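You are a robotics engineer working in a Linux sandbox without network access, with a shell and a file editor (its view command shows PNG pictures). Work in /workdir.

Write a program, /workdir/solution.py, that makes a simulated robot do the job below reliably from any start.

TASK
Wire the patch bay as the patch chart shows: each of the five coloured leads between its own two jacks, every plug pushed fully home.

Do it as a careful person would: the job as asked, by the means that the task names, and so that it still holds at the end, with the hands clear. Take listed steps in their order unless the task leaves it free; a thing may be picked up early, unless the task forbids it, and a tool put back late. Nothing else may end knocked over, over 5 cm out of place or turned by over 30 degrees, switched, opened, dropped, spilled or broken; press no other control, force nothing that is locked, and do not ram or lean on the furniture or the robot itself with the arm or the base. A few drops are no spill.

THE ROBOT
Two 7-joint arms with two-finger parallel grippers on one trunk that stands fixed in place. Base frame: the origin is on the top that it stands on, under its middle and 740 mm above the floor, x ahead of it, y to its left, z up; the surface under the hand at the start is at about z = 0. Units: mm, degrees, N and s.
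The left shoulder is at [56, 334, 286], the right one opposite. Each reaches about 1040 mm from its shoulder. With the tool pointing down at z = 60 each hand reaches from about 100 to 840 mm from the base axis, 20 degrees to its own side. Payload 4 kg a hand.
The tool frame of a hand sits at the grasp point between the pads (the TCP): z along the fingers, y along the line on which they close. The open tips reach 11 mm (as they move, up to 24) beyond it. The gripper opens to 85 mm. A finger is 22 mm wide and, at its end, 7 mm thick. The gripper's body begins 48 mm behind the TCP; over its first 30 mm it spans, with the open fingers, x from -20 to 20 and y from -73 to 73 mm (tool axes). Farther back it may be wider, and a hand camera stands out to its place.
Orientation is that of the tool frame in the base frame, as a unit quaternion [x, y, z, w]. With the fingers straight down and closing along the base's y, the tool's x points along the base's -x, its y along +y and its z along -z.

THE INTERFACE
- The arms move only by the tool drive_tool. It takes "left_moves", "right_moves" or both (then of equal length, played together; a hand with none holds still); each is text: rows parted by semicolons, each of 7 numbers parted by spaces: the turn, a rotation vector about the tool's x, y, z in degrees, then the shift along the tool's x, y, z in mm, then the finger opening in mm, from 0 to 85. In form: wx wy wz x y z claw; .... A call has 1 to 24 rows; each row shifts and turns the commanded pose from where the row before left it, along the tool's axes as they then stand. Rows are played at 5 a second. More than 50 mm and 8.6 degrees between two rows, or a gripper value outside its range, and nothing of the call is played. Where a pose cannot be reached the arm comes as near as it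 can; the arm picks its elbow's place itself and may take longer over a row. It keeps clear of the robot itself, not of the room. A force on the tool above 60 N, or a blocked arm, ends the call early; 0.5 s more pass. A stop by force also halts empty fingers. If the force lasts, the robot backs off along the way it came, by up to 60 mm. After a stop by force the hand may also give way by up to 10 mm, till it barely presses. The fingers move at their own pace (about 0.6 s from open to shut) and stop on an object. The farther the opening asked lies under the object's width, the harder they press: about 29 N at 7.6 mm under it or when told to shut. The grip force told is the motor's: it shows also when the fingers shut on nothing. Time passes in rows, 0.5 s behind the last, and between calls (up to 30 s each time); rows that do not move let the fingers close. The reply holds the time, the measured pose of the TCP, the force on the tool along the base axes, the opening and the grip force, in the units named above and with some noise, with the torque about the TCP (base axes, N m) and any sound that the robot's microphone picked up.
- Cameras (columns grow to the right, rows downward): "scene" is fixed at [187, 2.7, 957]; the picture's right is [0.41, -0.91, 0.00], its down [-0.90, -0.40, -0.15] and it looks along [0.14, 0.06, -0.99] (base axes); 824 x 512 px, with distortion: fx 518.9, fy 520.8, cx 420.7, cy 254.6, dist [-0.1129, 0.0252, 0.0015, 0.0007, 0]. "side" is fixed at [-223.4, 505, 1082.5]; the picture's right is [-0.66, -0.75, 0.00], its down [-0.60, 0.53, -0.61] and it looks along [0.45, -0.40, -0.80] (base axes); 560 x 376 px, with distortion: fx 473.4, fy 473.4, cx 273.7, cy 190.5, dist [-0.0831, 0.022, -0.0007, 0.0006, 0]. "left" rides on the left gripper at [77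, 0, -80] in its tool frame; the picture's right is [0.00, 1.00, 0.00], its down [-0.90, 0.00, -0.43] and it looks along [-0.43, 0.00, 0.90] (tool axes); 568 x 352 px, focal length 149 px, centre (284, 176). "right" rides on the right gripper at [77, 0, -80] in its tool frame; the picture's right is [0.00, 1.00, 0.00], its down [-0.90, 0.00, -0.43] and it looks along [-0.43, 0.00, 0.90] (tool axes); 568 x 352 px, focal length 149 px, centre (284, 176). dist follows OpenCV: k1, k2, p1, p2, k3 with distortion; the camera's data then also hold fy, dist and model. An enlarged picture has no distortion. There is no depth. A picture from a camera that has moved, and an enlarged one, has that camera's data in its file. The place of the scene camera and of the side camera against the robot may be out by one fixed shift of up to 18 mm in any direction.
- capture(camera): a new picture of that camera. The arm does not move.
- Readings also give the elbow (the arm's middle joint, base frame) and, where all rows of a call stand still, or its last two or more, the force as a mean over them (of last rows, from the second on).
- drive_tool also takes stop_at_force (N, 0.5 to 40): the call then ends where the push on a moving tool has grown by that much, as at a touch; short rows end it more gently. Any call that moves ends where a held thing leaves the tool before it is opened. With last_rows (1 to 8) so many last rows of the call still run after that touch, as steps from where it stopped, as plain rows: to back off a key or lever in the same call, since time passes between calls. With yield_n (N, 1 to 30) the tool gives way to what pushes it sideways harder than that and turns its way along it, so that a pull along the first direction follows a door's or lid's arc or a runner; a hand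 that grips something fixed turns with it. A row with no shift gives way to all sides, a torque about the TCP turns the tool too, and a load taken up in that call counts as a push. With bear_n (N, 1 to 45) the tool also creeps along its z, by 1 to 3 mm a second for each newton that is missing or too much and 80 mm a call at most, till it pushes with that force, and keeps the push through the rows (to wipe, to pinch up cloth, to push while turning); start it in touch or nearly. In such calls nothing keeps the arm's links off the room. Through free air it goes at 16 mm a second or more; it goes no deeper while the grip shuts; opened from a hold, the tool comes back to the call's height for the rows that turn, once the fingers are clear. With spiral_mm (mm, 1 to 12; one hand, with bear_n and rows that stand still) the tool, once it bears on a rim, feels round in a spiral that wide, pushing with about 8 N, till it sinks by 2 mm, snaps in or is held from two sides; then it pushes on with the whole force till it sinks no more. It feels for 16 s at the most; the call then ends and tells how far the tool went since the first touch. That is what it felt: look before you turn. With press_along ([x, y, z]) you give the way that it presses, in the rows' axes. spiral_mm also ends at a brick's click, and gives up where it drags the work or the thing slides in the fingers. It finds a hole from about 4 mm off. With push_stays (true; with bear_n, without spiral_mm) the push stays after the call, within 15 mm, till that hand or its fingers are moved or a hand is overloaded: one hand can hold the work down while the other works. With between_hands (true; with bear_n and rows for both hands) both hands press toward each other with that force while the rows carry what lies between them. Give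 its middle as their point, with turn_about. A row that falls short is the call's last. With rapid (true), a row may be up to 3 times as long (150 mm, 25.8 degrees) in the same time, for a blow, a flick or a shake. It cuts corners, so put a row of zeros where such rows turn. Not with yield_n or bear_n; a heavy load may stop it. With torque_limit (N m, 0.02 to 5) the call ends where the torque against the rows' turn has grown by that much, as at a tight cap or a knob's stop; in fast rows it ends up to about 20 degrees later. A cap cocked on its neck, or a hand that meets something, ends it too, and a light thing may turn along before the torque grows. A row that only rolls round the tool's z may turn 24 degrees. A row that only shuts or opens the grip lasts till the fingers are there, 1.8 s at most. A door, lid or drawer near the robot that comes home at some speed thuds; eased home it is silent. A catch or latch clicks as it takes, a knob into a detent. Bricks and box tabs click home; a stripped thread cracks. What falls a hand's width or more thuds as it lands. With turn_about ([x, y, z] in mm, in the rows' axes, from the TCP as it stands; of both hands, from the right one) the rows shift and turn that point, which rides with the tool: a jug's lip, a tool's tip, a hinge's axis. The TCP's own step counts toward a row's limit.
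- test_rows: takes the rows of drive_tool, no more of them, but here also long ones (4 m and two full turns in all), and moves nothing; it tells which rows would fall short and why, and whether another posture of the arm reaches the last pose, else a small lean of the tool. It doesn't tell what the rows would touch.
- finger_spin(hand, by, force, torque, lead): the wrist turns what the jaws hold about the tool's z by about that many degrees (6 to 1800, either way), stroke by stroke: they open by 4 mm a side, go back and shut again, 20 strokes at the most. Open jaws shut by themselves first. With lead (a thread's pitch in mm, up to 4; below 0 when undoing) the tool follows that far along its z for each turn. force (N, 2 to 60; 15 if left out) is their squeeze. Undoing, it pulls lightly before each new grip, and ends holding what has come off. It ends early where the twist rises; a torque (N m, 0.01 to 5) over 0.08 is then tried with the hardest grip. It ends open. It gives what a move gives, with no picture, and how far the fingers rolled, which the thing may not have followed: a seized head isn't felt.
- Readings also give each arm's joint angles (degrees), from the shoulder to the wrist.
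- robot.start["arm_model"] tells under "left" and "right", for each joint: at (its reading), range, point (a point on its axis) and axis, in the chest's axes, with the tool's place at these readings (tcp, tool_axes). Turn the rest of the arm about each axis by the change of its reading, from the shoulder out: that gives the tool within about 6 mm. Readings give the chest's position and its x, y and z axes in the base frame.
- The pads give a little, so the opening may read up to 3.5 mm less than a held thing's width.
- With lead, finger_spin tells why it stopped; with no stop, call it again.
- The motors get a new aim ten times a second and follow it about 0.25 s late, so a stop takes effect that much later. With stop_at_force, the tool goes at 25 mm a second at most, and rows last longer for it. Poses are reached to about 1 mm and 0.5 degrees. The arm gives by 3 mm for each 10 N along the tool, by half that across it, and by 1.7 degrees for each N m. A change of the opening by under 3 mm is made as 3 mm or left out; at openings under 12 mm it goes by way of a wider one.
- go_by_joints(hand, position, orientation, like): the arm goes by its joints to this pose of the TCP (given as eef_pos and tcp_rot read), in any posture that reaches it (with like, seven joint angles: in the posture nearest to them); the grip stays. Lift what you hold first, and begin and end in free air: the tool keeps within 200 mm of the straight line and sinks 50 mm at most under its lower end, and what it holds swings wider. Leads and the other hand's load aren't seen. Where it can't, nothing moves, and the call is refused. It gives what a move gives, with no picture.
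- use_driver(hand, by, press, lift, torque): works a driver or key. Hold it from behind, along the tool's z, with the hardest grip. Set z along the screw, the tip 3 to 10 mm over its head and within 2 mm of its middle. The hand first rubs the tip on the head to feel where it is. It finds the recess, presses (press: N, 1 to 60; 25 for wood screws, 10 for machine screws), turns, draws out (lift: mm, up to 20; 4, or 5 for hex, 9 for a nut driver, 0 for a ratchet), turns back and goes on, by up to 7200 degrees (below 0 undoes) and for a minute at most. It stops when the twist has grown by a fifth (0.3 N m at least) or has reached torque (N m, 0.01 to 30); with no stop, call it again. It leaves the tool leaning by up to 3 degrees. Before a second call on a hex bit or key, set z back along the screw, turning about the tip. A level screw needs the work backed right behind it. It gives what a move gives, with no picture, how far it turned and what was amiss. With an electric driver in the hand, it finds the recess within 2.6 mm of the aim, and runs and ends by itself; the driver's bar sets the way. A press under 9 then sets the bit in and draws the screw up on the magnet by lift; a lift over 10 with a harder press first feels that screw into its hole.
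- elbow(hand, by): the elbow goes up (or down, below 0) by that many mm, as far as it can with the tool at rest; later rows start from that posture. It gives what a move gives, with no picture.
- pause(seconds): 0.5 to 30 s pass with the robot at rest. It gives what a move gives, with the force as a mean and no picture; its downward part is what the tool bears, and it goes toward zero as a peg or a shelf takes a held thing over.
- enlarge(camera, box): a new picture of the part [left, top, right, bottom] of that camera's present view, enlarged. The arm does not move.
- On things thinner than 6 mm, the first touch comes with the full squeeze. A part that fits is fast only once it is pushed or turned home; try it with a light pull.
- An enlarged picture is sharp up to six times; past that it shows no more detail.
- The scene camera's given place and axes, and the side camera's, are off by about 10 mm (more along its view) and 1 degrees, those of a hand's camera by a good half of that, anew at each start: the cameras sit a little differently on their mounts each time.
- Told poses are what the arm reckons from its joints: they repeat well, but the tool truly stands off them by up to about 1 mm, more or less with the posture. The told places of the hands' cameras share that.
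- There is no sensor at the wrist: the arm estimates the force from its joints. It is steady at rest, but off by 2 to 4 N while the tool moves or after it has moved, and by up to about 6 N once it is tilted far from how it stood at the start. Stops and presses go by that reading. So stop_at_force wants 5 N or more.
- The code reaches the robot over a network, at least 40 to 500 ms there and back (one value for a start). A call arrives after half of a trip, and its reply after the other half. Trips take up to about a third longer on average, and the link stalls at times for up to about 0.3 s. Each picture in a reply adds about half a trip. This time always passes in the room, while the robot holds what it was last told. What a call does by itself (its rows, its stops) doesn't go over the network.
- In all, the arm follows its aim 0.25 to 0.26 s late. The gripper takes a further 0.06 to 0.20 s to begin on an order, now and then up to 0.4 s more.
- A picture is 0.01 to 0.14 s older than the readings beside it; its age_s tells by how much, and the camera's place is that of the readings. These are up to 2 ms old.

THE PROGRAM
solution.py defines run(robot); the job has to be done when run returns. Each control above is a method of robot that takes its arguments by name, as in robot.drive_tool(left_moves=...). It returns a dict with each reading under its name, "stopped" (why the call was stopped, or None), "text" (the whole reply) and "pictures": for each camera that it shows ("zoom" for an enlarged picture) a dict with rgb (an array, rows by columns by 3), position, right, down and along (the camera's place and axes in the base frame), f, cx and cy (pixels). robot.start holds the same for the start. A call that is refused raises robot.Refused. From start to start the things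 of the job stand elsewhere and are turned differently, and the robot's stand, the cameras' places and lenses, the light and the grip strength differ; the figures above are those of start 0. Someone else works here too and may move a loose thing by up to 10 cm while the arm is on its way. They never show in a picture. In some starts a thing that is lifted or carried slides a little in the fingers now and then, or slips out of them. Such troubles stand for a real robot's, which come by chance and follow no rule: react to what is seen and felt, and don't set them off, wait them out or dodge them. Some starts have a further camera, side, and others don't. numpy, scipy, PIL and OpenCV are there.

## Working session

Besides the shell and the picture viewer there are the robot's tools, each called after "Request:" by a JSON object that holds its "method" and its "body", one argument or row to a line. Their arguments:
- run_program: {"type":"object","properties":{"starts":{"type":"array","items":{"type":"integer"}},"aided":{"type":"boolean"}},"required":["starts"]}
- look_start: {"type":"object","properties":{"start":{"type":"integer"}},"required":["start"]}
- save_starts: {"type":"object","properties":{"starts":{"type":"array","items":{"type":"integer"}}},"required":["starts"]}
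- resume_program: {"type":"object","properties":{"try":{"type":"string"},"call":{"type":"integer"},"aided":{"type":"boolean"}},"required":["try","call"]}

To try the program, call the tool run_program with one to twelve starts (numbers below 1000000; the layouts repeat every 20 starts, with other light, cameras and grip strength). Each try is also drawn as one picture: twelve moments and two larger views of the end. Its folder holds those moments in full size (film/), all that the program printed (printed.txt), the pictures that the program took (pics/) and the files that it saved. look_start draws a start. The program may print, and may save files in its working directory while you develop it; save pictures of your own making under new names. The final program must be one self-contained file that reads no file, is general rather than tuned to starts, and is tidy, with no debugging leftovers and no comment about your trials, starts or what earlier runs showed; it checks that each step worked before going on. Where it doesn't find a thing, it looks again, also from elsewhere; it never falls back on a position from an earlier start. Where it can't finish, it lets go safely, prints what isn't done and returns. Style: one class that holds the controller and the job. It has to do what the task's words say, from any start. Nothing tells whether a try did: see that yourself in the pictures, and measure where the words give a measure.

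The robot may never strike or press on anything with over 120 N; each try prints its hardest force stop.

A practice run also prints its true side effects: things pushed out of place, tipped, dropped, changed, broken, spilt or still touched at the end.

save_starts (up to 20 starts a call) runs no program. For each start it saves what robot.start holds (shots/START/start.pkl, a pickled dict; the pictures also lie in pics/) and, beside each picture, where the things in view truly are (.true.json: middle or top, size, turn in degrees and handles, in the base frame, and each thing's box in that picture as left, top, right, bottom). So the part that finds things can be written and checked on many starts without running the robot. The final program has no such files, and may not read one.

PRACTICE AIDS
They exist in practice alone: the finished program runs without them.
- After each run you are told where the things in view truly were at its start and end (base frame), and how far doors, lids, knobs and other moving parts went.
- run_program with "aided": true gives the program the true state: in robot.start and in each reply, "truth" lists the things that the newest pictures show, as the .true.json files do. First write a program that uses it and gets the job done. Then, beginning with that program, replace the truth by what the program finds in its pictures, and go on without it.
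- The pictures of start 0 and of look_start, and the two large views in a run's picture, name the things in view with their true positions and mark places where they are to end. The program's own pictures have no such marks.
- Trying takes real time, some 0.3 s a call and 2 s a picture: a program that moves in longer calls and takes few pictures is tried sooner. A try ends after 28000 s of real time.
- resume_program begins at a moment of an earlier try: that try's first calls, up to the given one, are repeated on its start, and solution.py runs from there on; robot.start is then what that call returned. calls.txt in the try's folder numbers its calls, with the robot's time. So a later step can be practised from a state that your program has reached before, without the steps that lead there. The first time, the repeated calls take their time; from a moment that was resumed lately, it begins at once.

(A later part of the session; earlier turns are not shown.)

View /workdir/v/m0.png

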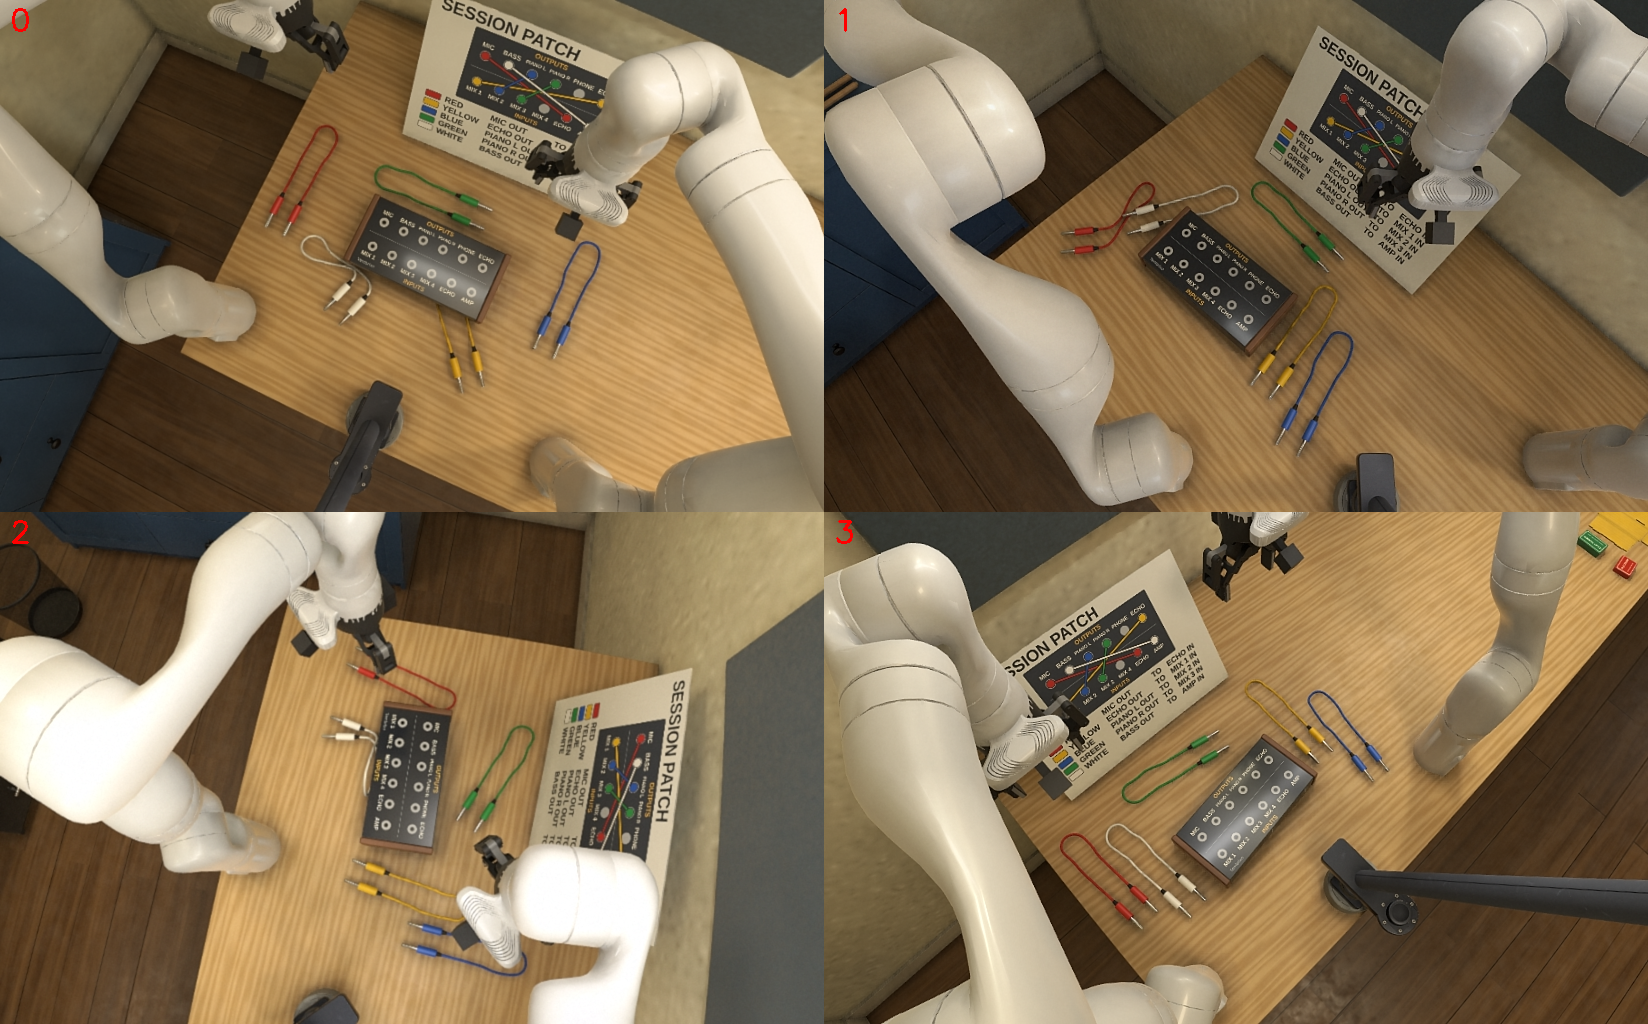

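View /workdir/v/m1.png

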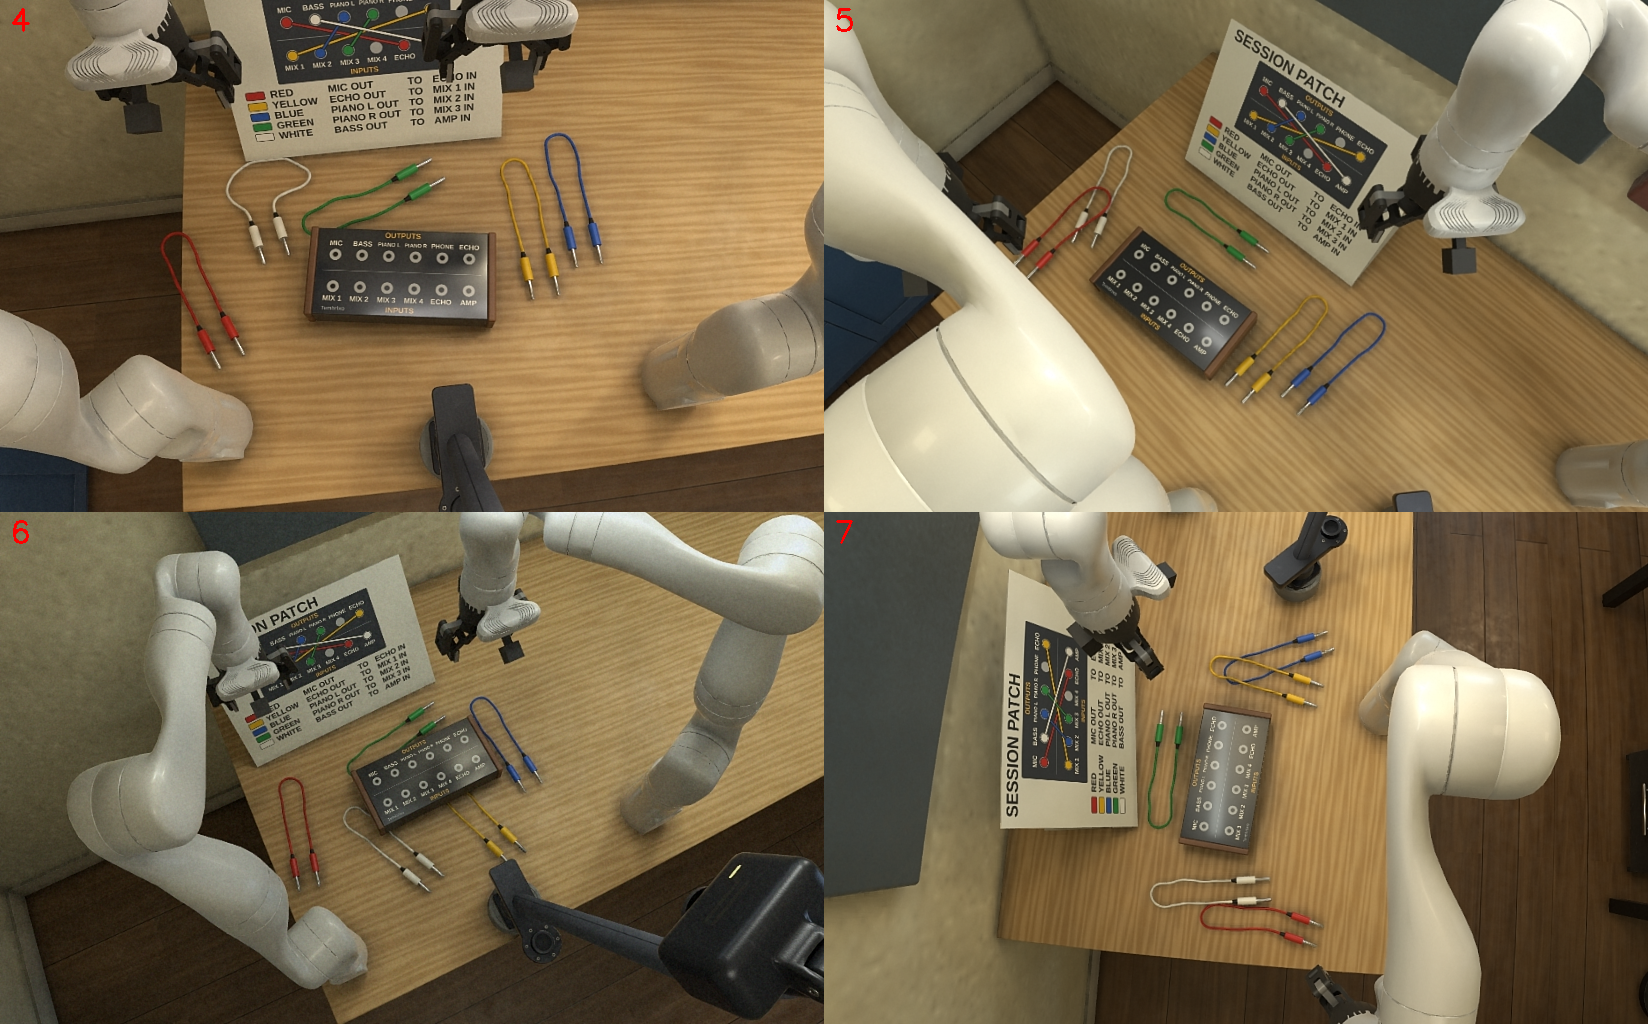

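View /workdir/v/m2.png

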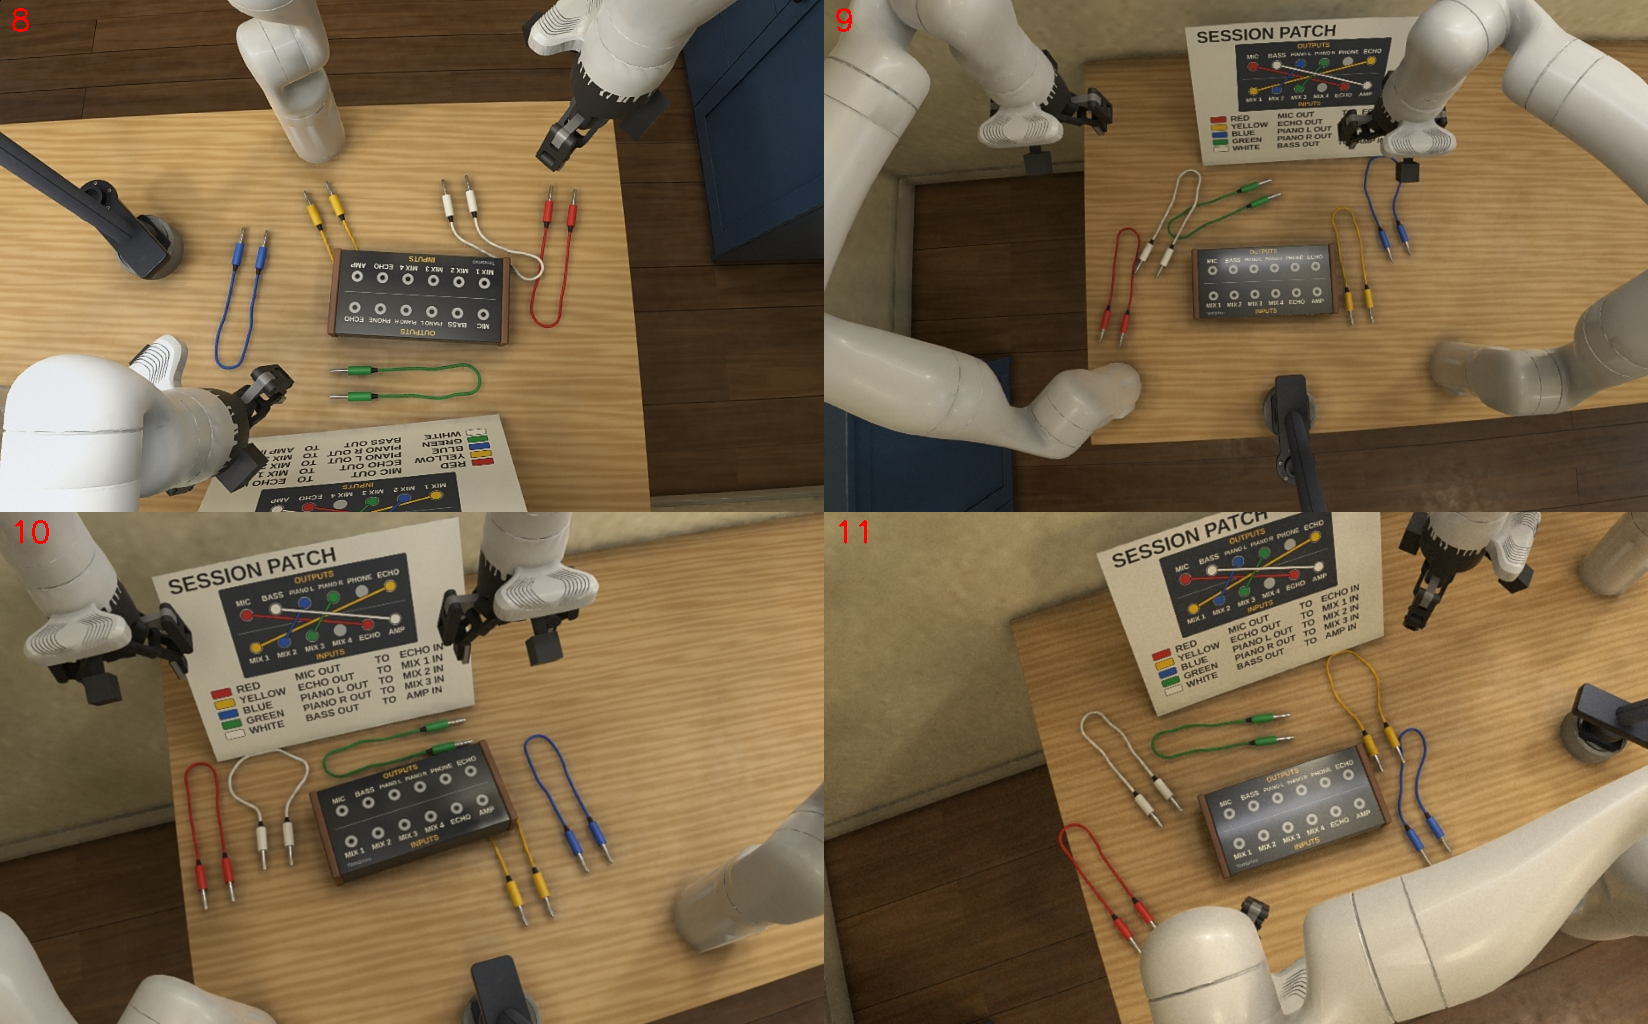

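View /workdir/v/m3.png

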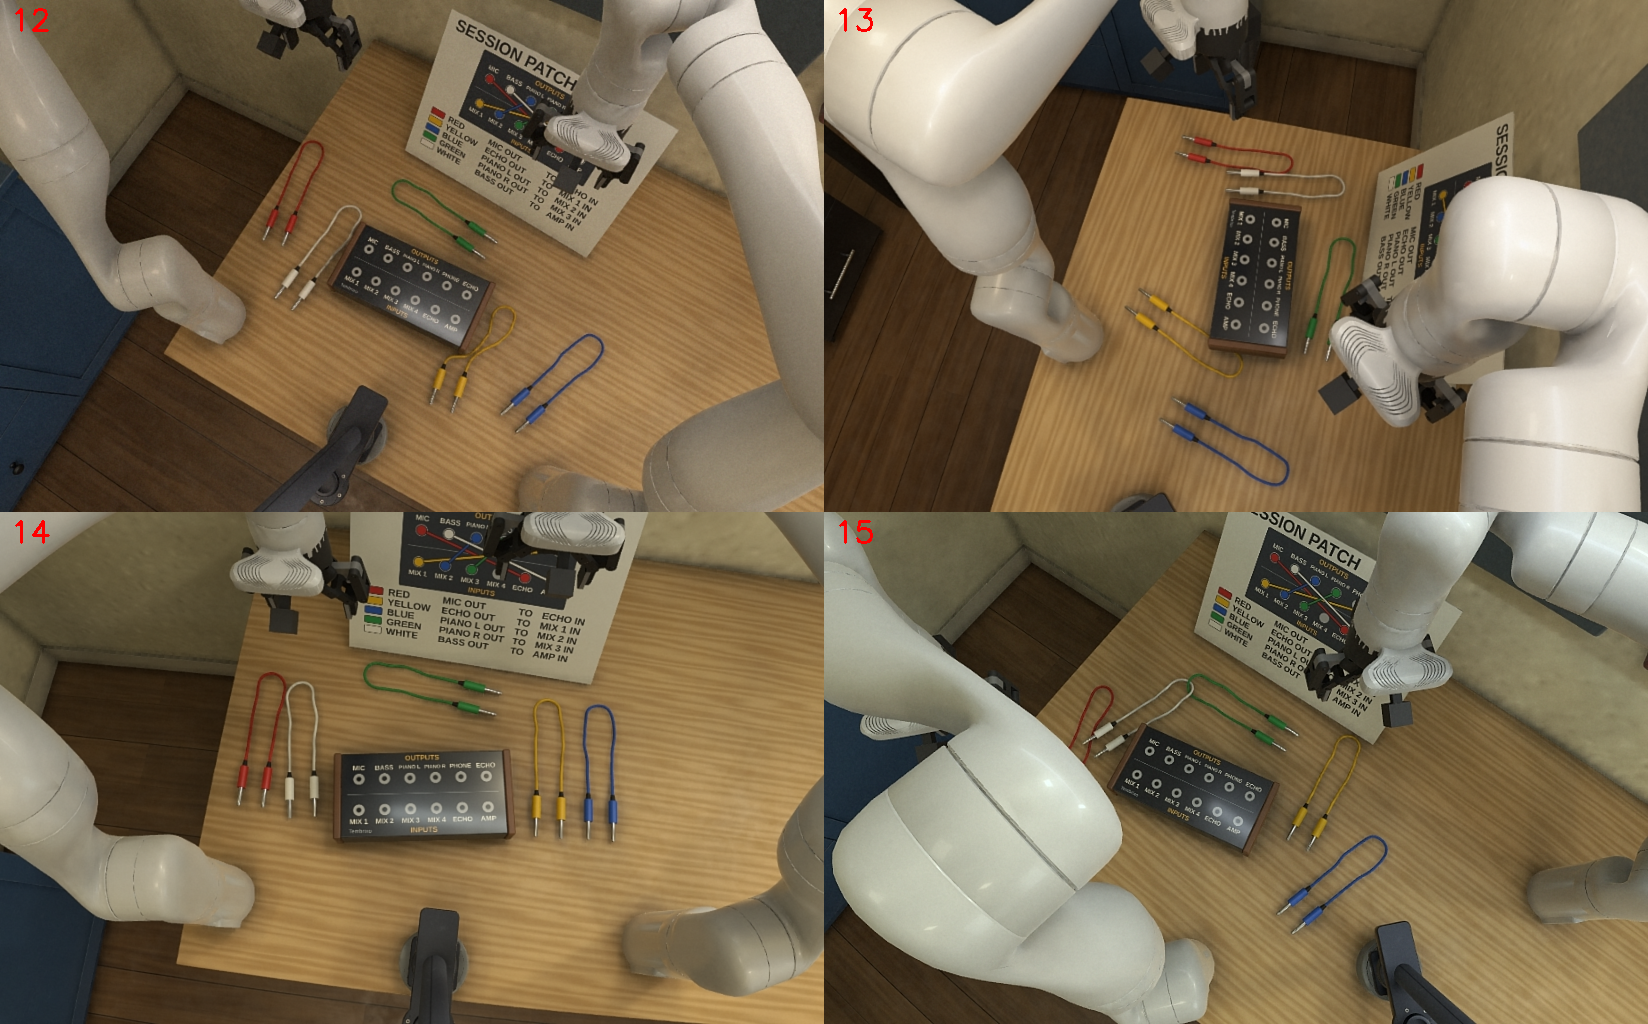

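View /workdir/v/m4.png

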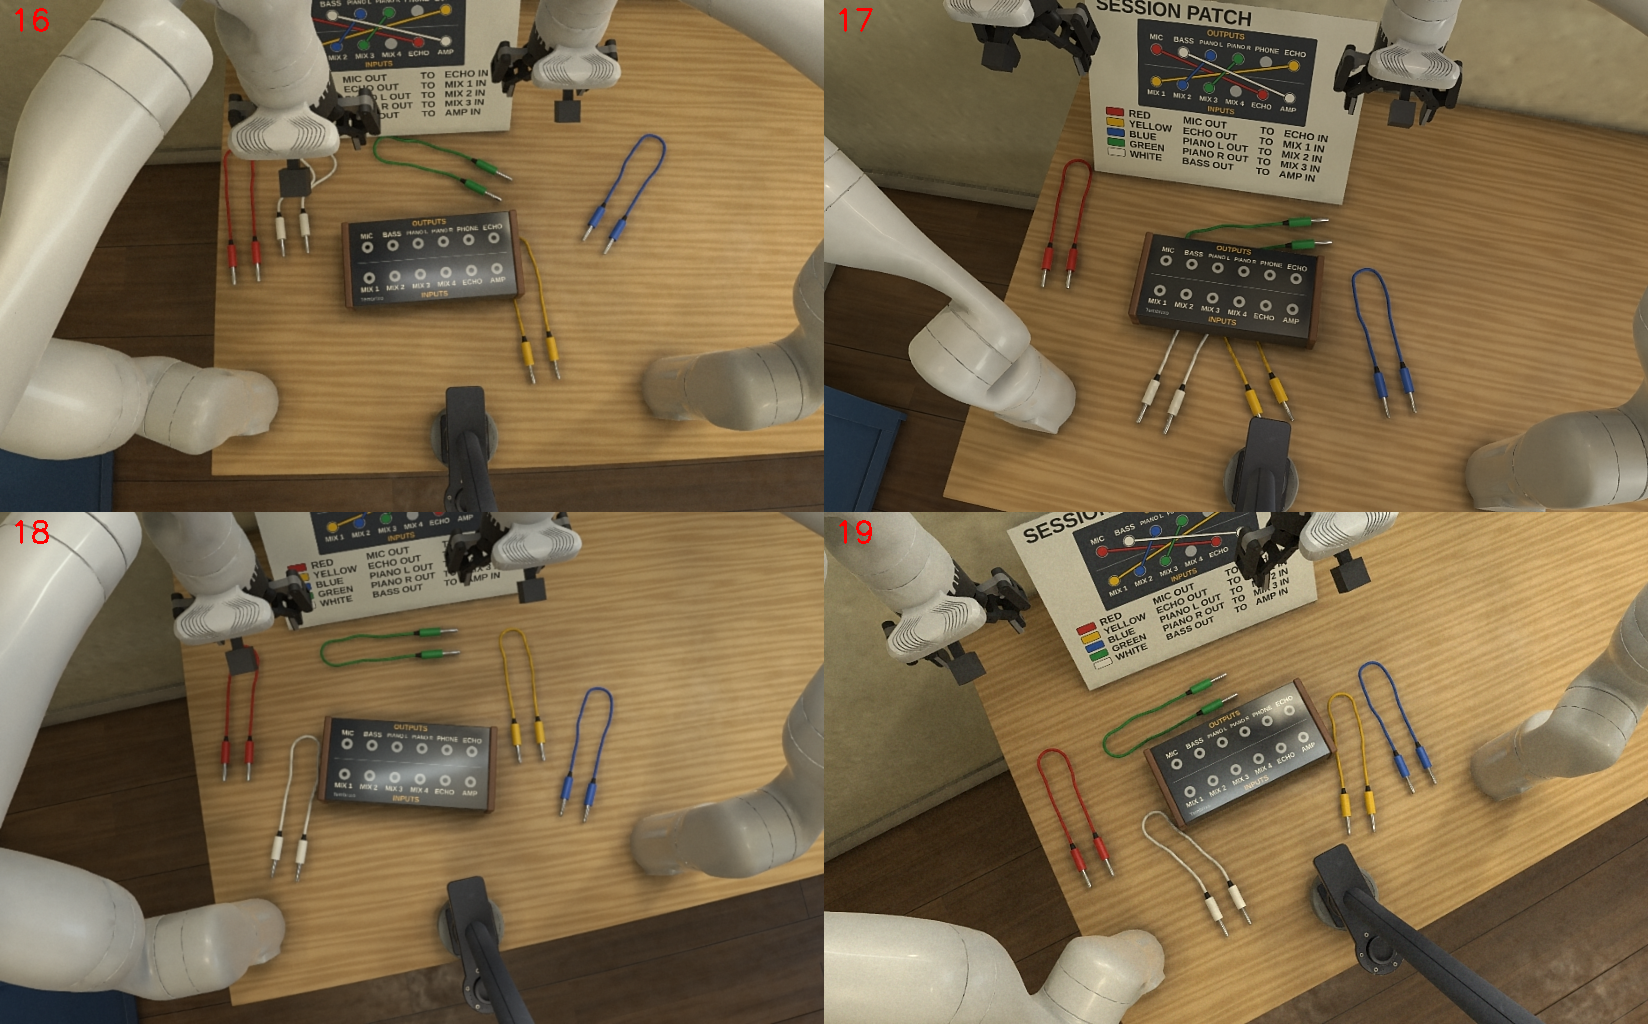

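```bash
cd /workdir; cat > tr.py <<'E'
import json,glob
for i in range(20):
    th={}
    for f in sorted(glob.glob(f'shots/{i}/pics/*.true.json')):
        for t in json.load(open(f))['things']:
            th[(t['name'],tuple(t['centre']))]=t
    print(i,' | '.join(f"{k[0].replace(' plug','')} {int(k[1][0])},{int(k[1][1])},{int(k[1][2])} y{t.get('yaw'):.0f} t{t.get('tilt')}" for k,t in sorted(th.items()) if 'lead' not in k[0]))
E
python3 tr.py
```

```text
0 blue 268,-254,7 y-92 t90 | blue 269,-214,7 y-92 t90 | green 399,-2,7 y0 t90 | green 439,-2,7 y0 t90 | patch chart 609,-27,133 y-89 t0 | red 268,302,7 y-91 t90 | red 269,342,7 y-91 t90 | white 159,121,7 y-108 t90 | white 172,159,7 y-108 t90 | yellow 135,-101,7 y-51 t90 | yellow 161,-132,7 y-52 t90
1 blue 103,91,7 y-118 t90 | blue 122,127,7 y-118 t90 | green 428,69,7 y-49 t90 | green 455,39,7 y-49 t90 | patch chart 574,-30,133 y-134 t0 | red 437,526,7 y-172 t90 | red 476,532,7 y-172 t90 | white 486,401,7 y-159 t90 | white 524,414,7 y-161 t91 | yellow 195,135,7 y-125 t90 | yellow 218,167,7 y-125 t90
2 blue 212,-2,7 y-140 t90 | blue 243,24,7 y-140 t90 | green 438,166,7 y-69 t90 | green 453,129,7 y-69 t90 | patch bay 373,272,27 y-134 t0 | red 426,509,7 y-151 t90 | red 461,528,7 y-151 t90 | white 313,419,7 y-128 t90 | white 339,435,7 y-146 t90 | yellow 188,153,7 y-145 t90 | yellow 221,176,7 y-145 t90
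3 blue 137,-231,7 y-100 t90 | blue 144,-191,7 y-100 t90 | green 370,9,7 y-11 t90 | green 410,1,7 y-11 t90 | patch chart 586,69,133 y-91 t0 | red 245,336,7 y-84 t90 | red 249,296,7 y-84 t90 | white 199,257,7 y-84 t90 | white 204,217,7 y-84 t90 | yellow 246,-175,7 y-93 t90 | yellow 248,-136,7 y-93 t90
4 blue 277,-216,7 y-88 t90 | blue 279,-256,7 y-88 t90 | green 394,-1,7 y25 t90 | green 430,16,7 y25 t90 | patch chart 572,73,133 y-90 t0 | red 177,345,7 y-64 t90 | red 194,309,7 y-64 t90 | white 333,267,7 y-75 t90 | white 343,228,7 y-75 t90 | yellow 235,-141,7 y-87 t90 | yellow 237,-181,7 y-87 t90
5 blue 230,114,7 y-142 t90 | blue 261,138,7 y-142 t90 | green 500,218,7 y-43 t90 | green 529,191,7 y-43 t90 | patch bay 415,342,27 y-132 t0 | red 513,594,7 y-132 t90 | red 540,623,7 y-132 t90 | white 574,485,7 y-110 t90 | white 587,522,7 y-110 t90 | yellow 259,206,7 y-139 t90 | yellow 289,233,7 y-139 t90
6 blue 230,-128,7 y-86 t90 | blue 233,-168,7 y-86 t90 | green 408,-22,7 y12 t90 | green 447,-13,7 y12 t90 | patch chart 587,138,133 y-88 t0 | red 236,314,7 y-101 t90 | red 243,353,7 y-101 t90 | white 129,146,7 y-65 t90 | white 146,110,7 y-65 t90 | yellow 108,-23,7 y-72 t90 | yellow 121,-61,7 y-72 t90
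7 blue 64,117,7 y-114 t90 | blue 79,155,7 y-110 t90 | green 395,92,7 y-47 t90 | green 422,63,7 y-47 t90 | patch chart 528,-39,133 y-128 t0 | red 446,536,7 y-150 t90 | red 481,556,7 y-150 t90 | white 476,410,7 y-128 t90 | white 501,441,7 y-128 t90 | yellow 132,181,7 y-150 t88 | yellow 170,205,7 y-150 t90
8 blue 106,102,7 y-145 t90 | blue 138,125,7 y-145 t90 | green 382,95,7 y-45 t90 | green 410,67,7 y-45 t90 | patch chart 527,-20,133 y-131 t0 | red 428,507,7 y-146 t90 | red 462,529,7 y-146 t90 | white 299,398,7 y-126 t90 | white 322,430,7 y-126 t90 | yellow 148,232,7 y-112 t90 | yellow 163,269,7 y-111 t90
9 blue 306,-218,7 y-74 t90 | blue 317,-256,7 y-74 t90 | green 411,22,7 y19 t90 | green 442,39,7 y17 t90 | patch chart 587,-69,133 y-90 t0 | red 171,313,7 y-106 t90 | red 182,351,7 y-106 t90 | white 299,227,7 y-119 t89 | white 312,268,7 y-120 t90 | yellow 188,-133,7 y-85 t90 | yellow 192,-173,7 y-85 t90
10 blue 203,-182,7 y-84 t90 | blue 207,-222,7 y-84 t90 | green 411,-47,7 y0 t90 | green 451,-47,7 y0 t90 | patch bay 312,38,27 y-86 t0 | red 287,359,7 y-88 t90 | red 288,319,7 y-88 t90 | white 320,224,7 y-94 t90 | white 324,264,7 y-94 t90 | yellow 152,-74,7 y-87 t90 | yellow 154,-114,7 y-87 t90
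11 blue 183,273,7 y-125 t90 | blue 206,305,7 y-125 t90 | green 491,248,7 y-57 t90 | green 513,215,7 y-57 t90 | patch chart 607,73,133 y-133 t0 | red 544,590,7 y-115 t90 | red 562,626,7 y-115 t90 | white 606,403,7 y-114 t90 | white 622,439,7 y-114 t90 | yellow 304,164,7 y-133 t91 | yellow 331,192,7 y-133 t90
12 blue 162,-256,7 y-112 t90 | blue 177,-219,7 y-112 t90 | green 394,-20,7 y-10 t90 | green 434,-27,7 y-10 t90 | patch chart 598,-30,133 y-96 t0 | red 258,346,7 y-79 t90 | red 266,306,7 y-79 t90 | white 168,213,7 y-96 t90 | white 172,253,7 y-96 t90 | yellow 138,-82,7 y-83 t90 | yellow 143,-122,7 y-83 t90
13 blue 129,95,7 y-152 t90 | blue 164,114,7 y-151 t90 | green 408,108,7 y-51 t90 | green 433,77,7 y-51 t90 | patch bay 383,243,27 y-131 t0 | red 419,527,7 y-140 t90 | red 450,553,7 y-140 t90 | white 464,406,7 y-126 t90 | white 487,438,7 y-126 t90 | yellow 172,295,7 y-158 t90 | yellow 209,310,7 y-158 t90
14 blue 246,-223,7 y-88 t90 | blue 247,-263,7 y-88 t90 | green 407,-26,7 y-9 t90 | green 446,-33,7 y-9 t90 | patch chart 584,-17,133 y-93 t0 | red 239,337,7 y-88 t90 | red 241,297,7 y-88 t90 | white 228,255,7 y-80 t90 | white 235,216,7 y-80 t90 | yellow 242,-139,7 y-88 t90 | yellow 243,-179,7 y-88 t90
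15 blue 102,114,7 y-152 t90 | blue 137,133,7 y-151 t90 | green 431,123,7 y-42 t90 | green 457,93,7 y-43 t90 | patch chart 607,12,133 y-134 t0 | red 411,498,7 y-129 t90 | red 436,529,7 y-129 t90 | white 469,417,7 y-154 t90 | white 499,436,7 y-153 t91 | yellow 246,70,7 y-129 t90 | yellow 271,101,7 y-129 t90
16 blue 306,-261,7 y-125 t90 | blue 328,-228,7 y-125 t90 | green 388,-47,7 y-30 t90 | green 423,-67,7 y-30 t90 | patch chart 585,111,133 y-89 t0 | red 280,361,7 y-84 t90 | red 285,321,7 y-84 t90 | white 324,282,7 y-83 t90 | white 329,242,7 y-83 t90 | yellow 111,-107,7 y-81 t90 | yellow 117,-147,7 y-82 t90
17 blue 154,-155,7 y-70 t90 | blue 168,-192,7 y-71 t90 | green 370,-18,7 y15 t90 | green 409,-8,7 y15 t90 | patch chart 543,148,133 y-89 t0 | red 264,387,7 y-83 t90 | red 269,347,7 y-83 t90 | white 79,139,7 y-100 t90 | white 87,179,7 y-101 t90 | yellow 100,22,7 y-59 t90 | yellow 124,-11,7 y-56 t90
18 blue 151,-234,7 y-117 t90 | blue 170,-198,7 y-117 t90 | green 444,-43,7 y-7 t90 | green 484,-48,7 y-7 t90 | patch chart 629,-14,133 y-91 t0 | red 329,298,7 y-101 t90 | red 337,337,7 y-101 t90 | white 154,241,7 y-110 t90 | white 168,279,7 y-109 t90 | yellow 267,-179,7 y-96 t90 | yellow 271,-140,7 y-96 t90
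19 blue 123,-225,7 y-96 t90 | blue 127,-186,7 y-96 t90 | green 366,35,7 y1 t90 | green 406,35,7 y1 t90 | patch chart 568,-1,133 y-94 t0 | red 227,304,7 y-91 t90 | red 228,344,7 y-91 t90 | white 64,146,7 y-90 t90 | white 64,186,7 y-90 t90 | yellow 99,-107,7 y-111 t90 | yellow 114,-70,7 y-111 t90
```

```bash
cd /workdir; python3 - <<'E'
import json,glob
for i in range(20):
    seen=set()
    for f in sorted(glob.glob(f'shots/{i}/pics/*.true.json')):
        for t in json.load(open(f))['things']:
            if ('plug' not in t['name'] and 'lead' not in t['name']) and t['name'] not in seen:
                seen.add(t['name']); print(i,f.split('/')[-1],t)
E
```

```text
0 000_left.true.json {'name': 'patch chart', 'centre': [609.0, -27.0, 133.0], 'size': [420.0, 193.0, 265.0], 'yaw': -89.0, 'tilt': 0, 'foot_top_z': [0.0, 265.0], 'box': [0, 156, 249, 289]}
1 000_left.true.json {'name': 'patch chart', 'centre': [574.0, -30.0, 133.0], 'size': [420.0, 193.0, 265.0], 'yaw': -134.0, 'tilt': 0, 'foot_top_z': [0.0, 265.0], 'box': [0, 118, 147, 332]}
2 000_left.true.json {'name': 'patch bay', 'centre': [373.0, 272.0, 27.0], 'size': [274.0, 134.0, 53.0], 'yaw': -134.0, 'tilt': 0, 'foot_top_z': [0.0, 53.0], 'box': [100, 18, 273, 189]}
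3 000_left.true.json {'name': 'patch chart', 'centre': [586.0, 69.0, 133.0], 'size': [420.0, 193.0, 265.0], 'yaw': -91.0, 'tilt': 0, 'foot_top_z': [0.0, 265.0], 'box': [103, 165, 291, 283]}
4 000_left.true.json {'name': 'patch chart', 'centre': [572.0, 73.0, 133.0], 'size': [420.0, 193.0, 265.0], 'yaw': -90.0, 'tilt': 0, 'foot_top_z': [0.0, 265.0], 'box': [82, 169, 292, 290]}
5 000_left.true.json {'name': 'patch bay', 'centre': [415.0, 342.0, 27.0], 'size': [274.0, 134.0, 53.0], 'yaw': -132.0, 'tilt': 0, 'foot_top_z': [0.0, 53.0], 'box': [144, 82, 267, 193]}
6 000_left.true.json {'name': 'patch chart', 'centre': [587.0, 138.0, 133.0], 'size': [420.0, 193.0, 265.0], 'yaw': -88.0, 'tilt': 0, 'foot_top_z': [0.0, 265.0], 'box': [48, 140, 348, 300]}
7 000_left.true.json {'name': 'patch chart', 'centre': [528.0, -39.0, 133.0], 'size': [420.0, 193.0, 265.0], 'yaw': -128.0, 'tilt': 0, 'foot_top_z': [0.0, 265.0], 'box': [0, 115, 129, 283]}
8 000_left.true.json {'name': 'patch chart', 'centre': [527.0, -20.0, 133.0], 'size': [420.0, 193.0, 265.0], 'yaw': -131.0, 'tilt': 0, 'foot_top_z': [0.0, 265.0], 'box': [0, 90, 206, 289]}
9 000_left.true.json {'name': 'patch chart', 'centre': [587.0, -69.0, 133.0], 'size': [420.0, 193.0, 265.0], 'yaw': -90.0, 'tilt': 0, 'foot_top_z': [0.0, 265.0], 'box': [0, 150, 238, 276]}
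10 000_left.true.json {'name': 'patch bay', 'centre': [312.0, 38.0, 27.0], 'size': [274.0, 134.0, 53.0], 'yaw': -86.0, 'tilt': 0, 'foot_top_z': [0.0, 55.0], 'box': [22, 15, 219, 117]}
11 000_left.true.json {'name': 'patch chart', 'centre': [607.0, 73.0, 133.0], 'size': [420.0, 193.0, 265.0], 'yaw': -133.0, 'tilt': 0, 'foot_top_z': [0.0, 265.0], 'box': [0, 136, 193, 347]}
12 000_left.true.json {'name': 'patch chart', 'centre': [598.0, -30.0, 133.0], 'size': [420.0, 193.0, 265.0], 'yaw': -96.0, 'tilt': 0, 'foot_top_z': [0.0, 265.0], 'box': [0, 148, 246, 298]}
13 000_left.true.json {'name': 'patch bay', 'centre': [383.0, 243.0, 27.0], 'size': [274.0, 134.0, 53.0], 'yaw': -131.0, 'tilt': 0, 'foot_top_z': [0.0, 54.0], 'box': [138, 46, 274, 177]}
14 000_left.true.json {'name': 'patch chart', 'centre': [584.0, -17.0, 133.0], 'size': [420.0, 193.0, 265.0], 'yaw': -93.0, 'tilt': 0, 'foot_top_z': [0.0, 265.0], 'box': [0, 165, 282, 349]}
15 000_left.true.json {'name': 'patch chart', 'centre': [607.0, 12.0, 133.0], 'size': [420.0, 193.0, 265.0], 'yaw': -134.0, 'tilt': 0, 'foot_top_z': [0.0, 265.0], 'box': [0, 128, 198, 329]}
16 000_left.true.json {'name': 'patch chart', 'centre': [585.0, 111.0, 133.0], 'size': [420.0, 193.0, 265.0], 'yaw': -89.0, 'tilt': 0, 'foot_top_z': [0.0, 265.0], 'box': [180, 180, 355, 297]}
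17 000_left.true.json {'name': 'patch chart', 'centre': [543.0, 148.0, 133.0], 'size': [420.0, 193.0, 265.0], 'yaw': -89.0, 'tilt': 0, 'foot_top_z': [0.0, 265.0], 'box': [28, 146, 297, 289]}
18 000_left.true.json {'name': 'patch chart', 'centre': [629.0, -14.0, 133.0], 'size': [420.0, 193.0, 265.0], 'yaw': -91.0, 'tilt': 0, 'foot_top_z': [0.0, 265.0], 'box': [30, 179, 285, 333]}
19 000_left.true.json {'name': 'patch chart', 'centre': [568.0, -1.0, 133.0], 'size': [420.0, 193.0, 265.0], 'yaw': -94.0, 'tilt': 0, 'foot_top_z': [0.0, 265.0], 'box': [0, 133, 261, 281]}
```

Request:
{"method": "look_start", "body": {
  "start": 2
}}

```text
t: 0.0
left_eef_pos: [416.0, 436.4, 267.9]
left_tcp_rot: [0.001, 1.0, 0.0, 0.0]
left_contact_force: [0.0, 0.0, 0.0]
left_ft_torque: [0.0, 0.0, 0.0]
left_opening: 85.3
left_finger_force: 0.1
left_joint angles: [18.7, 12.9, 43.9, 102.7, -9.7, 68.3, -151.8]
left_elbow: [156.0, 305.0, 695.2]
right_eef_pos: [375.4, 24.0, 298.3]
right_tcp_rot: [0.0, 1.0, 0.0, -0.001]
right_contact_force: [0.0, 0.0, 0.0]
right_ft_torque: [0.0, 0.0, 0.0]
right_opening: 85.3
right_finger_force: 0.0
right_joint angles: [49.1, 23.3, 1.4, 78.5, -0.6, 78.3, 132.3]
right_elbow: [173.0, -208.0, 672.0]
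chest position: [0.0, 0.0, 285.5]
chest axes: [[1.0, -0.0002, 0.0], [0.0002, 1.0, 0.0], [0.0, 0.0, 1.0]]
pictures: runs/002_start2/pics/000_scene.png, runs/002_start2/pics/000_right.png, runs/002_start2/pics/000_left.png, runs/002_start2/pics/000_side.png
```

View /workdir/runs/002_start2/pics/000_scene.png

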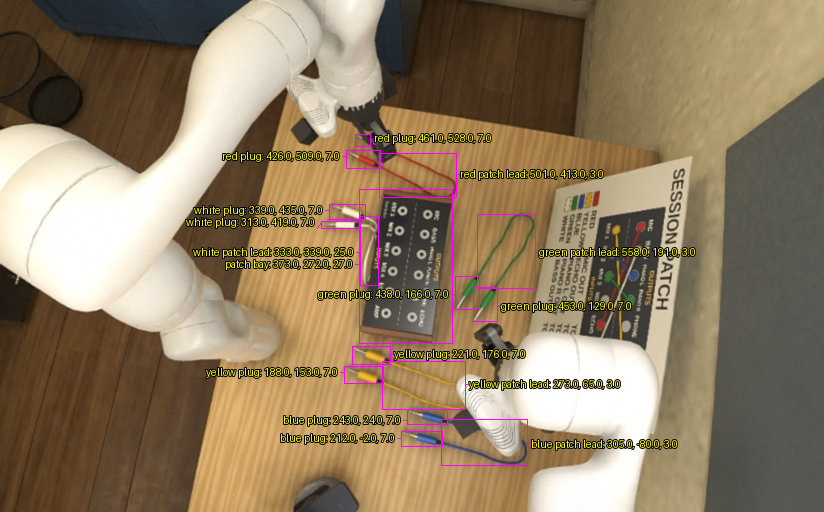

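View /workdir/runs/002_start2/pics/000_side.png

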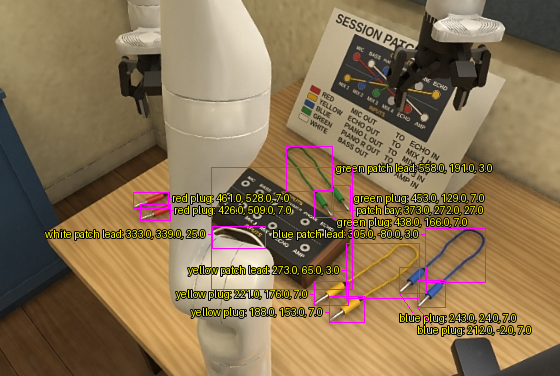

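```bash
cd /workdir; cat > base.py <<'E'
import numpy as np, pickle, time
from scipy.spatial.transform import Rotation as Rot
def unit(v):
    v=np.asarray(v,float); return v/np.linalg.norm(v)
class B:
    def __init__(s,robot):
        s.r=robot; s.last=robot.start; s.n=0
    def pose(s,h):
        return np.array(s.last[h+'_eef_pos'],float),Rot.from_quat(s.last[h+'_tcp_rot']).as_matrix()
    def rows(s,h,p,R,claw,step=40,ang=8,p0=None,R0=None):
        if p0 is None: p0,R0=s.pose(h)
        p=np.array(p,float)
        rv=Rot.from_matrix(R0.T@R).as_rotvec()
        n=int(max(1,np.ceil(np.linalg.norm(p-p0)/step),np.ceil(np.degrees(np.linalg.norm(rv))/ang)))
        out=[];Rc=R0
        for i in range(n):
            d=Rc.T@(p-p0)/n
            out.append([*np.degrees(rv/n),*d,claw]); Rc=Rc@Rot.from_rotvec(rv/n).as_matrix()
        return out
    def drive(s,h,rows,**k):
        for i in range(0,len(rows),24):
            t=';'.join(' '.join(f'{x:.3f}' for x in r) for r in rows[i:i+24])
            s.last=s.r.drive_tool(**{h+'_moves':t},**k)
            if s.last['stopped']: print('STOPPED',s.last['stopped']); break
        return s.last
    def move(s,h,p,R,claw,step=40,ang=8,**k):
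        s.drive(h,s.rows(h,p,R,claw,step,ang),**k)
        q,Q=s.pose(h)
        print(h,'t',s.last['t'],'to',np.round(p,1),'err',np.round(q-p,1),round(np.degrees(Rot.from_matrix(Q.T@R).magnitude()),2),'F',s.last[h+'_contact_force'],'op',s.last[h+'_opening'],s.last[h+'_finger_force'],'J',s.last[h+'_joint angles'])
    def zoom(s,cam,box):
        return s.r.enlarge(camera=cam,box=[int(b) for b in box])['pictures']['zoom']
def frame(z,x):
    z=unit(z); x=np.array(x,float); x=unit(x-z*(x@z)); return np.column_stack([x,np.cross(z,x),z])
DOWN=frame([0,0,-1],[-1,0,0])
E
cat > exp1.py <<'E'
def run(robot):
    b=B(robot)
    print([m for m in dir(robot) if not m.startswith('_')])
    print(robot.start.get('truth'))
    b.move('left',[350,400,320],DOWN,85)
    print(b.last['text']); print({k:(v if k!='pictures' else list(v)) for k,v in b.last.items() if k!='text'})
    b.move('right',[350,-330,250],DOWN,85)
    r=robot.capture(camera='scene'); print(r['text'], list(r))
    z=b.zoom('scene',[320,180,530,330]); print({k:(v if k!='rgb' else v.shape) for k,v in z.items()})
    z=b.zoom('scene',[400,0,680,200]); print({k:(v if k!='rgb' else v.shape) for k,v in z.items()})
    b.move('right',[280,-234,60],DOWN,85)
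    robot.capture(camera='right')
    z=b.zoom('right',[200,60,368,200]); print({k:(v if k!='rgb' else v.shape) for k,v in z.items()})
    z=b.zoom('right',[260,100,310,150]); print({k:(v if k!='rgb' else v.shape) for k,v in z.items()})
    z=b.zoom('right',[0,0,568,352]); print({k:(v if k!='rgb' else v.shape) for k,v in z.items()})
    b.move('right',[280,-234,150],DOWN,85)
    b.move('right',[320,40,130],DOWN,14)
    robot.capture(camera='right')
    z=b.zoom('right',[140,30,428,210])
    z=b.zoom('right',[240,70,328,160])
    z=b.zoom('side',[200,80,400,280])
    b.move('right',[320,-200,200],DOWN,14)
    Rt=frame([0.3,1,-0.35],[0,0,1])
    b.move('right',[250,-170,60],frame([0,1,-0.6],[0,0,1]),14)
    robot.capture(camera='right');robot.capture(camera='scene');robot.capture(camera='side')
E
cat base.py exp1.py > solution.py
```

```text
(no output)
```

Request:
{"method": "run_program", "body": {
  "starts": [0],
  "aided": true
}}

```text
start 0: the program ran to its end; ended at 18 s after 21 calls; force stops 0; side effects: none; picture: runs/003_start0/film.png
truly, at the start (base frame, mm): red patch lead middle [388.0, 320.0, 3.0]; red plug middle [269.0, 342.0, 7.0], turned -91.0 degrees; red plug middle [268.0, 302.0, 7.0], turned -91.0 degrees; yellow patch lead middle [241.0, -40.0, 3.0]; yellow plug middle [135.0, -101.0, 7.0], turned -51.0 degrees; yellow plug middle [161.0, -132.0, 7.0], turned -52.0 degrees; blue patch lead middle [389.0, -238.0, 3.0]; blue plug middle [269.0, -214.0, 7.0], turned -92.0 degrees; blue plug middle [268.0, -254.0, 7.0], turned -92.0 degrees; green patch lead middle [419.0, 118.0, 3.0]; green plug middle [399.0, -2.0, 7.0], turned 0.0 degrees; green plug middle [439.0, -2.0, 7.0], turned 0.0 degrees; white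 patch lead middle [228.0, 190.0, 3.0]; white plug middle [172.0, 159.0, 7.0], turned -108.0 degrees; white plug middle [159.0, 121.0, 7.0], turned -108.0 degrees; patch chart middle [609.0, -27.0, 133.0], turned -89.0 degrees
truly, at the end (base frame, mm): red patch lead middle [388.0, 320.0, 3.0]; red plug middle [269.0, 342.0, 7.0], turned -91.0 degrees; red plug middle [268.0, 302.0, 7.0], turned -91.0 degrees; yellow patch lead middle [241.0, -40.0, 3.0]; yellow plug middle [135.0, -101.0, 7.0], turned -51.0 degrees; yellow plug middle [161.0, -132.0, 7.0], turned -52.0 degrees; blue patch lead middle [389.0, -238.0, 3.0]; blue plug middle [269.0, -214.0, 7.0], turned -92.0 degrees; blue plug middle [268.0, -254.0, 7.0], turned -92.0 degrees; green patch lead middle [419.0, 118.0, 3.0]; green plug middle [399.0, -2.0, 7.0], turned 0.0 degrees; green plug middle [439.0, -2.0, 7.0], turned 0.0 degrees; white patch lead middle [228.0, 190.0, 3.0]; white plug middle [172.0, 159.0, 7.0], turned -108.0 degrees; white plug middle [159.0, 121.0, 7.0], turned -108.0 degrees; patch bay middle [301.0, 33.0, 28.0], turned -91.0 degrees
, 14.0]}, {'name': 'white plug', 'centre': [159.0, 121.0, 7.0], 'size': [14.0, 14.0, 76.0], 'yaw': -108.0, 'tilt': 90, 'foot_top_z': [0.0, 14.0]}, {'name': 'patch chart', 'centre': [609.0, -27.0, 133.0], 'size': [420.0, 193.0, 265.0], 'yaw': -89.0, 'tilt': 0, 'foot_top_z': [0.0, 265.0]}], 'pictures': []}
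right t 4.2 to [ 350 -330  250] err [-0.7 -0.3  0.2] 0.16 F [-0.3, -0.4, 1.3] op 85.1 0.0 J [-53.0, 4.9, -55.5, 115.0, 4.5, 62.2, 175.5]
taken ['stopped', 'text', 'taken', 'truth', 'pictures']
{'position': array([187. ,   2.7, 957. ]), 'right': array([ 0.4082, -0.9129,  0.    ]), 'down': array([-0.9025, -0.4035, -0.1507]), 'along': array([ 0.1376,  0.0615, -0.9886]), 'f': 1762.3, 'cx': 397.2, 'cy': 254.3, 'age_s': 0.038, 'rgb': (511, 824, 3)}
{'position': array([187. ,   2.7, 957. ]), 'right': array([ 0.4082, -0.9129,  0.    ]), 'down': array([-0.9025, -0.4035, -0.1507]), 'along': array([ 0.1376,  0.0615, -0.9886]), 'f': 1237.0, 'cx': 110.5, 'cy': 640.9, 'age_s': 0.031, 'rgb': (511, 824, 3)}
right t 6.5 to [ 280 -234   60] err [-0.2  0.6 -0.1] 0.0 F [-0.3, -0.5, 0.6] op 85.1 0.1 J [-0.1, 26.3, -30.3, 142.2, 42.2, 19.4, 111.9]
{'position': array([ 203.5, -233.4,  138.9]), 'right': array([5.e-04, 1.e+00, 2.e-04]), 'down': array([ 9.019e-01, -5.000e-04,  4.320e-01]), 'along': array([ 0.432 ,  0.    , -0.9019]), 'f': 374.1, 'cx': 284.0, 'cy': 291.7, 'age_s': 0.047, 'rgb': (352, 568, 3)}
{'position': array([ 203.5, -233.6,  138.9]), 'right': array([7.e-04, 1.e+00, 2.e-04]), 'down': array([ 9.018e-01, -7.000e-04,  4.322e-01]), 'along': array([ 4.322e-01, -1.000e-04, -9.018e-01]), 'f': 1047.5, 'cx': 277.0, 'cy': 535.0, 'age_s': 0.054, 'rgb': (352, 568, 3)}
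{'position': array([ 203.6, -233.6,  138.9]), 'right': array([7.e-04, 1.e+00, 2.e-04]), 'down': array([ 9.017e-01, -7.000e-04,  4.324e-01]), 'along': array([ 4.324e-01, -1.000e-04, -9.017e-01]), 'f': 148.8, 'cx': 284.0, 'cy': 176.0, 'age_s': 0.05, 'rgb': (352, 568, 3)}
right t 8.4 to [ 280 -234  150] err [ 0.2 -0.7 -0.3] 0.11 F [1.0, -0.3, -0.3] op 85.1 0.1 J [-26.7, 12.2, -56.6, 134.1, 15.9, 40.1, 138.4]
right t 10.6 to [320  40 130] err [ 0.3  0.3 -0.4] 0.56 F [-0.4, -1.3, 0.7] op 13.7 0.1 J [27.5, 38.7, -42.7, 98.8, 30.7, 55.3, 97.7]
right t 13.1 to [ 320 -200  200] err [ 0.2 -0.7 -0.4] 0.73 F [-0.4, -1.3, -0.2] op 13.7 0.2 J [-23.2, 11.8, -56.4, 121.4, 12.3, 52.2, 140.2]
right t 17.1 to [ 250 -170   60] err [ 5.5 -2.6 10.1] 7.44 F [-1.8, 1.8, -2.0] op 13.7 0.0 J [-60.7, 70.0, -51.7, 145.1, 0.2, 8.0, 119.8]
```

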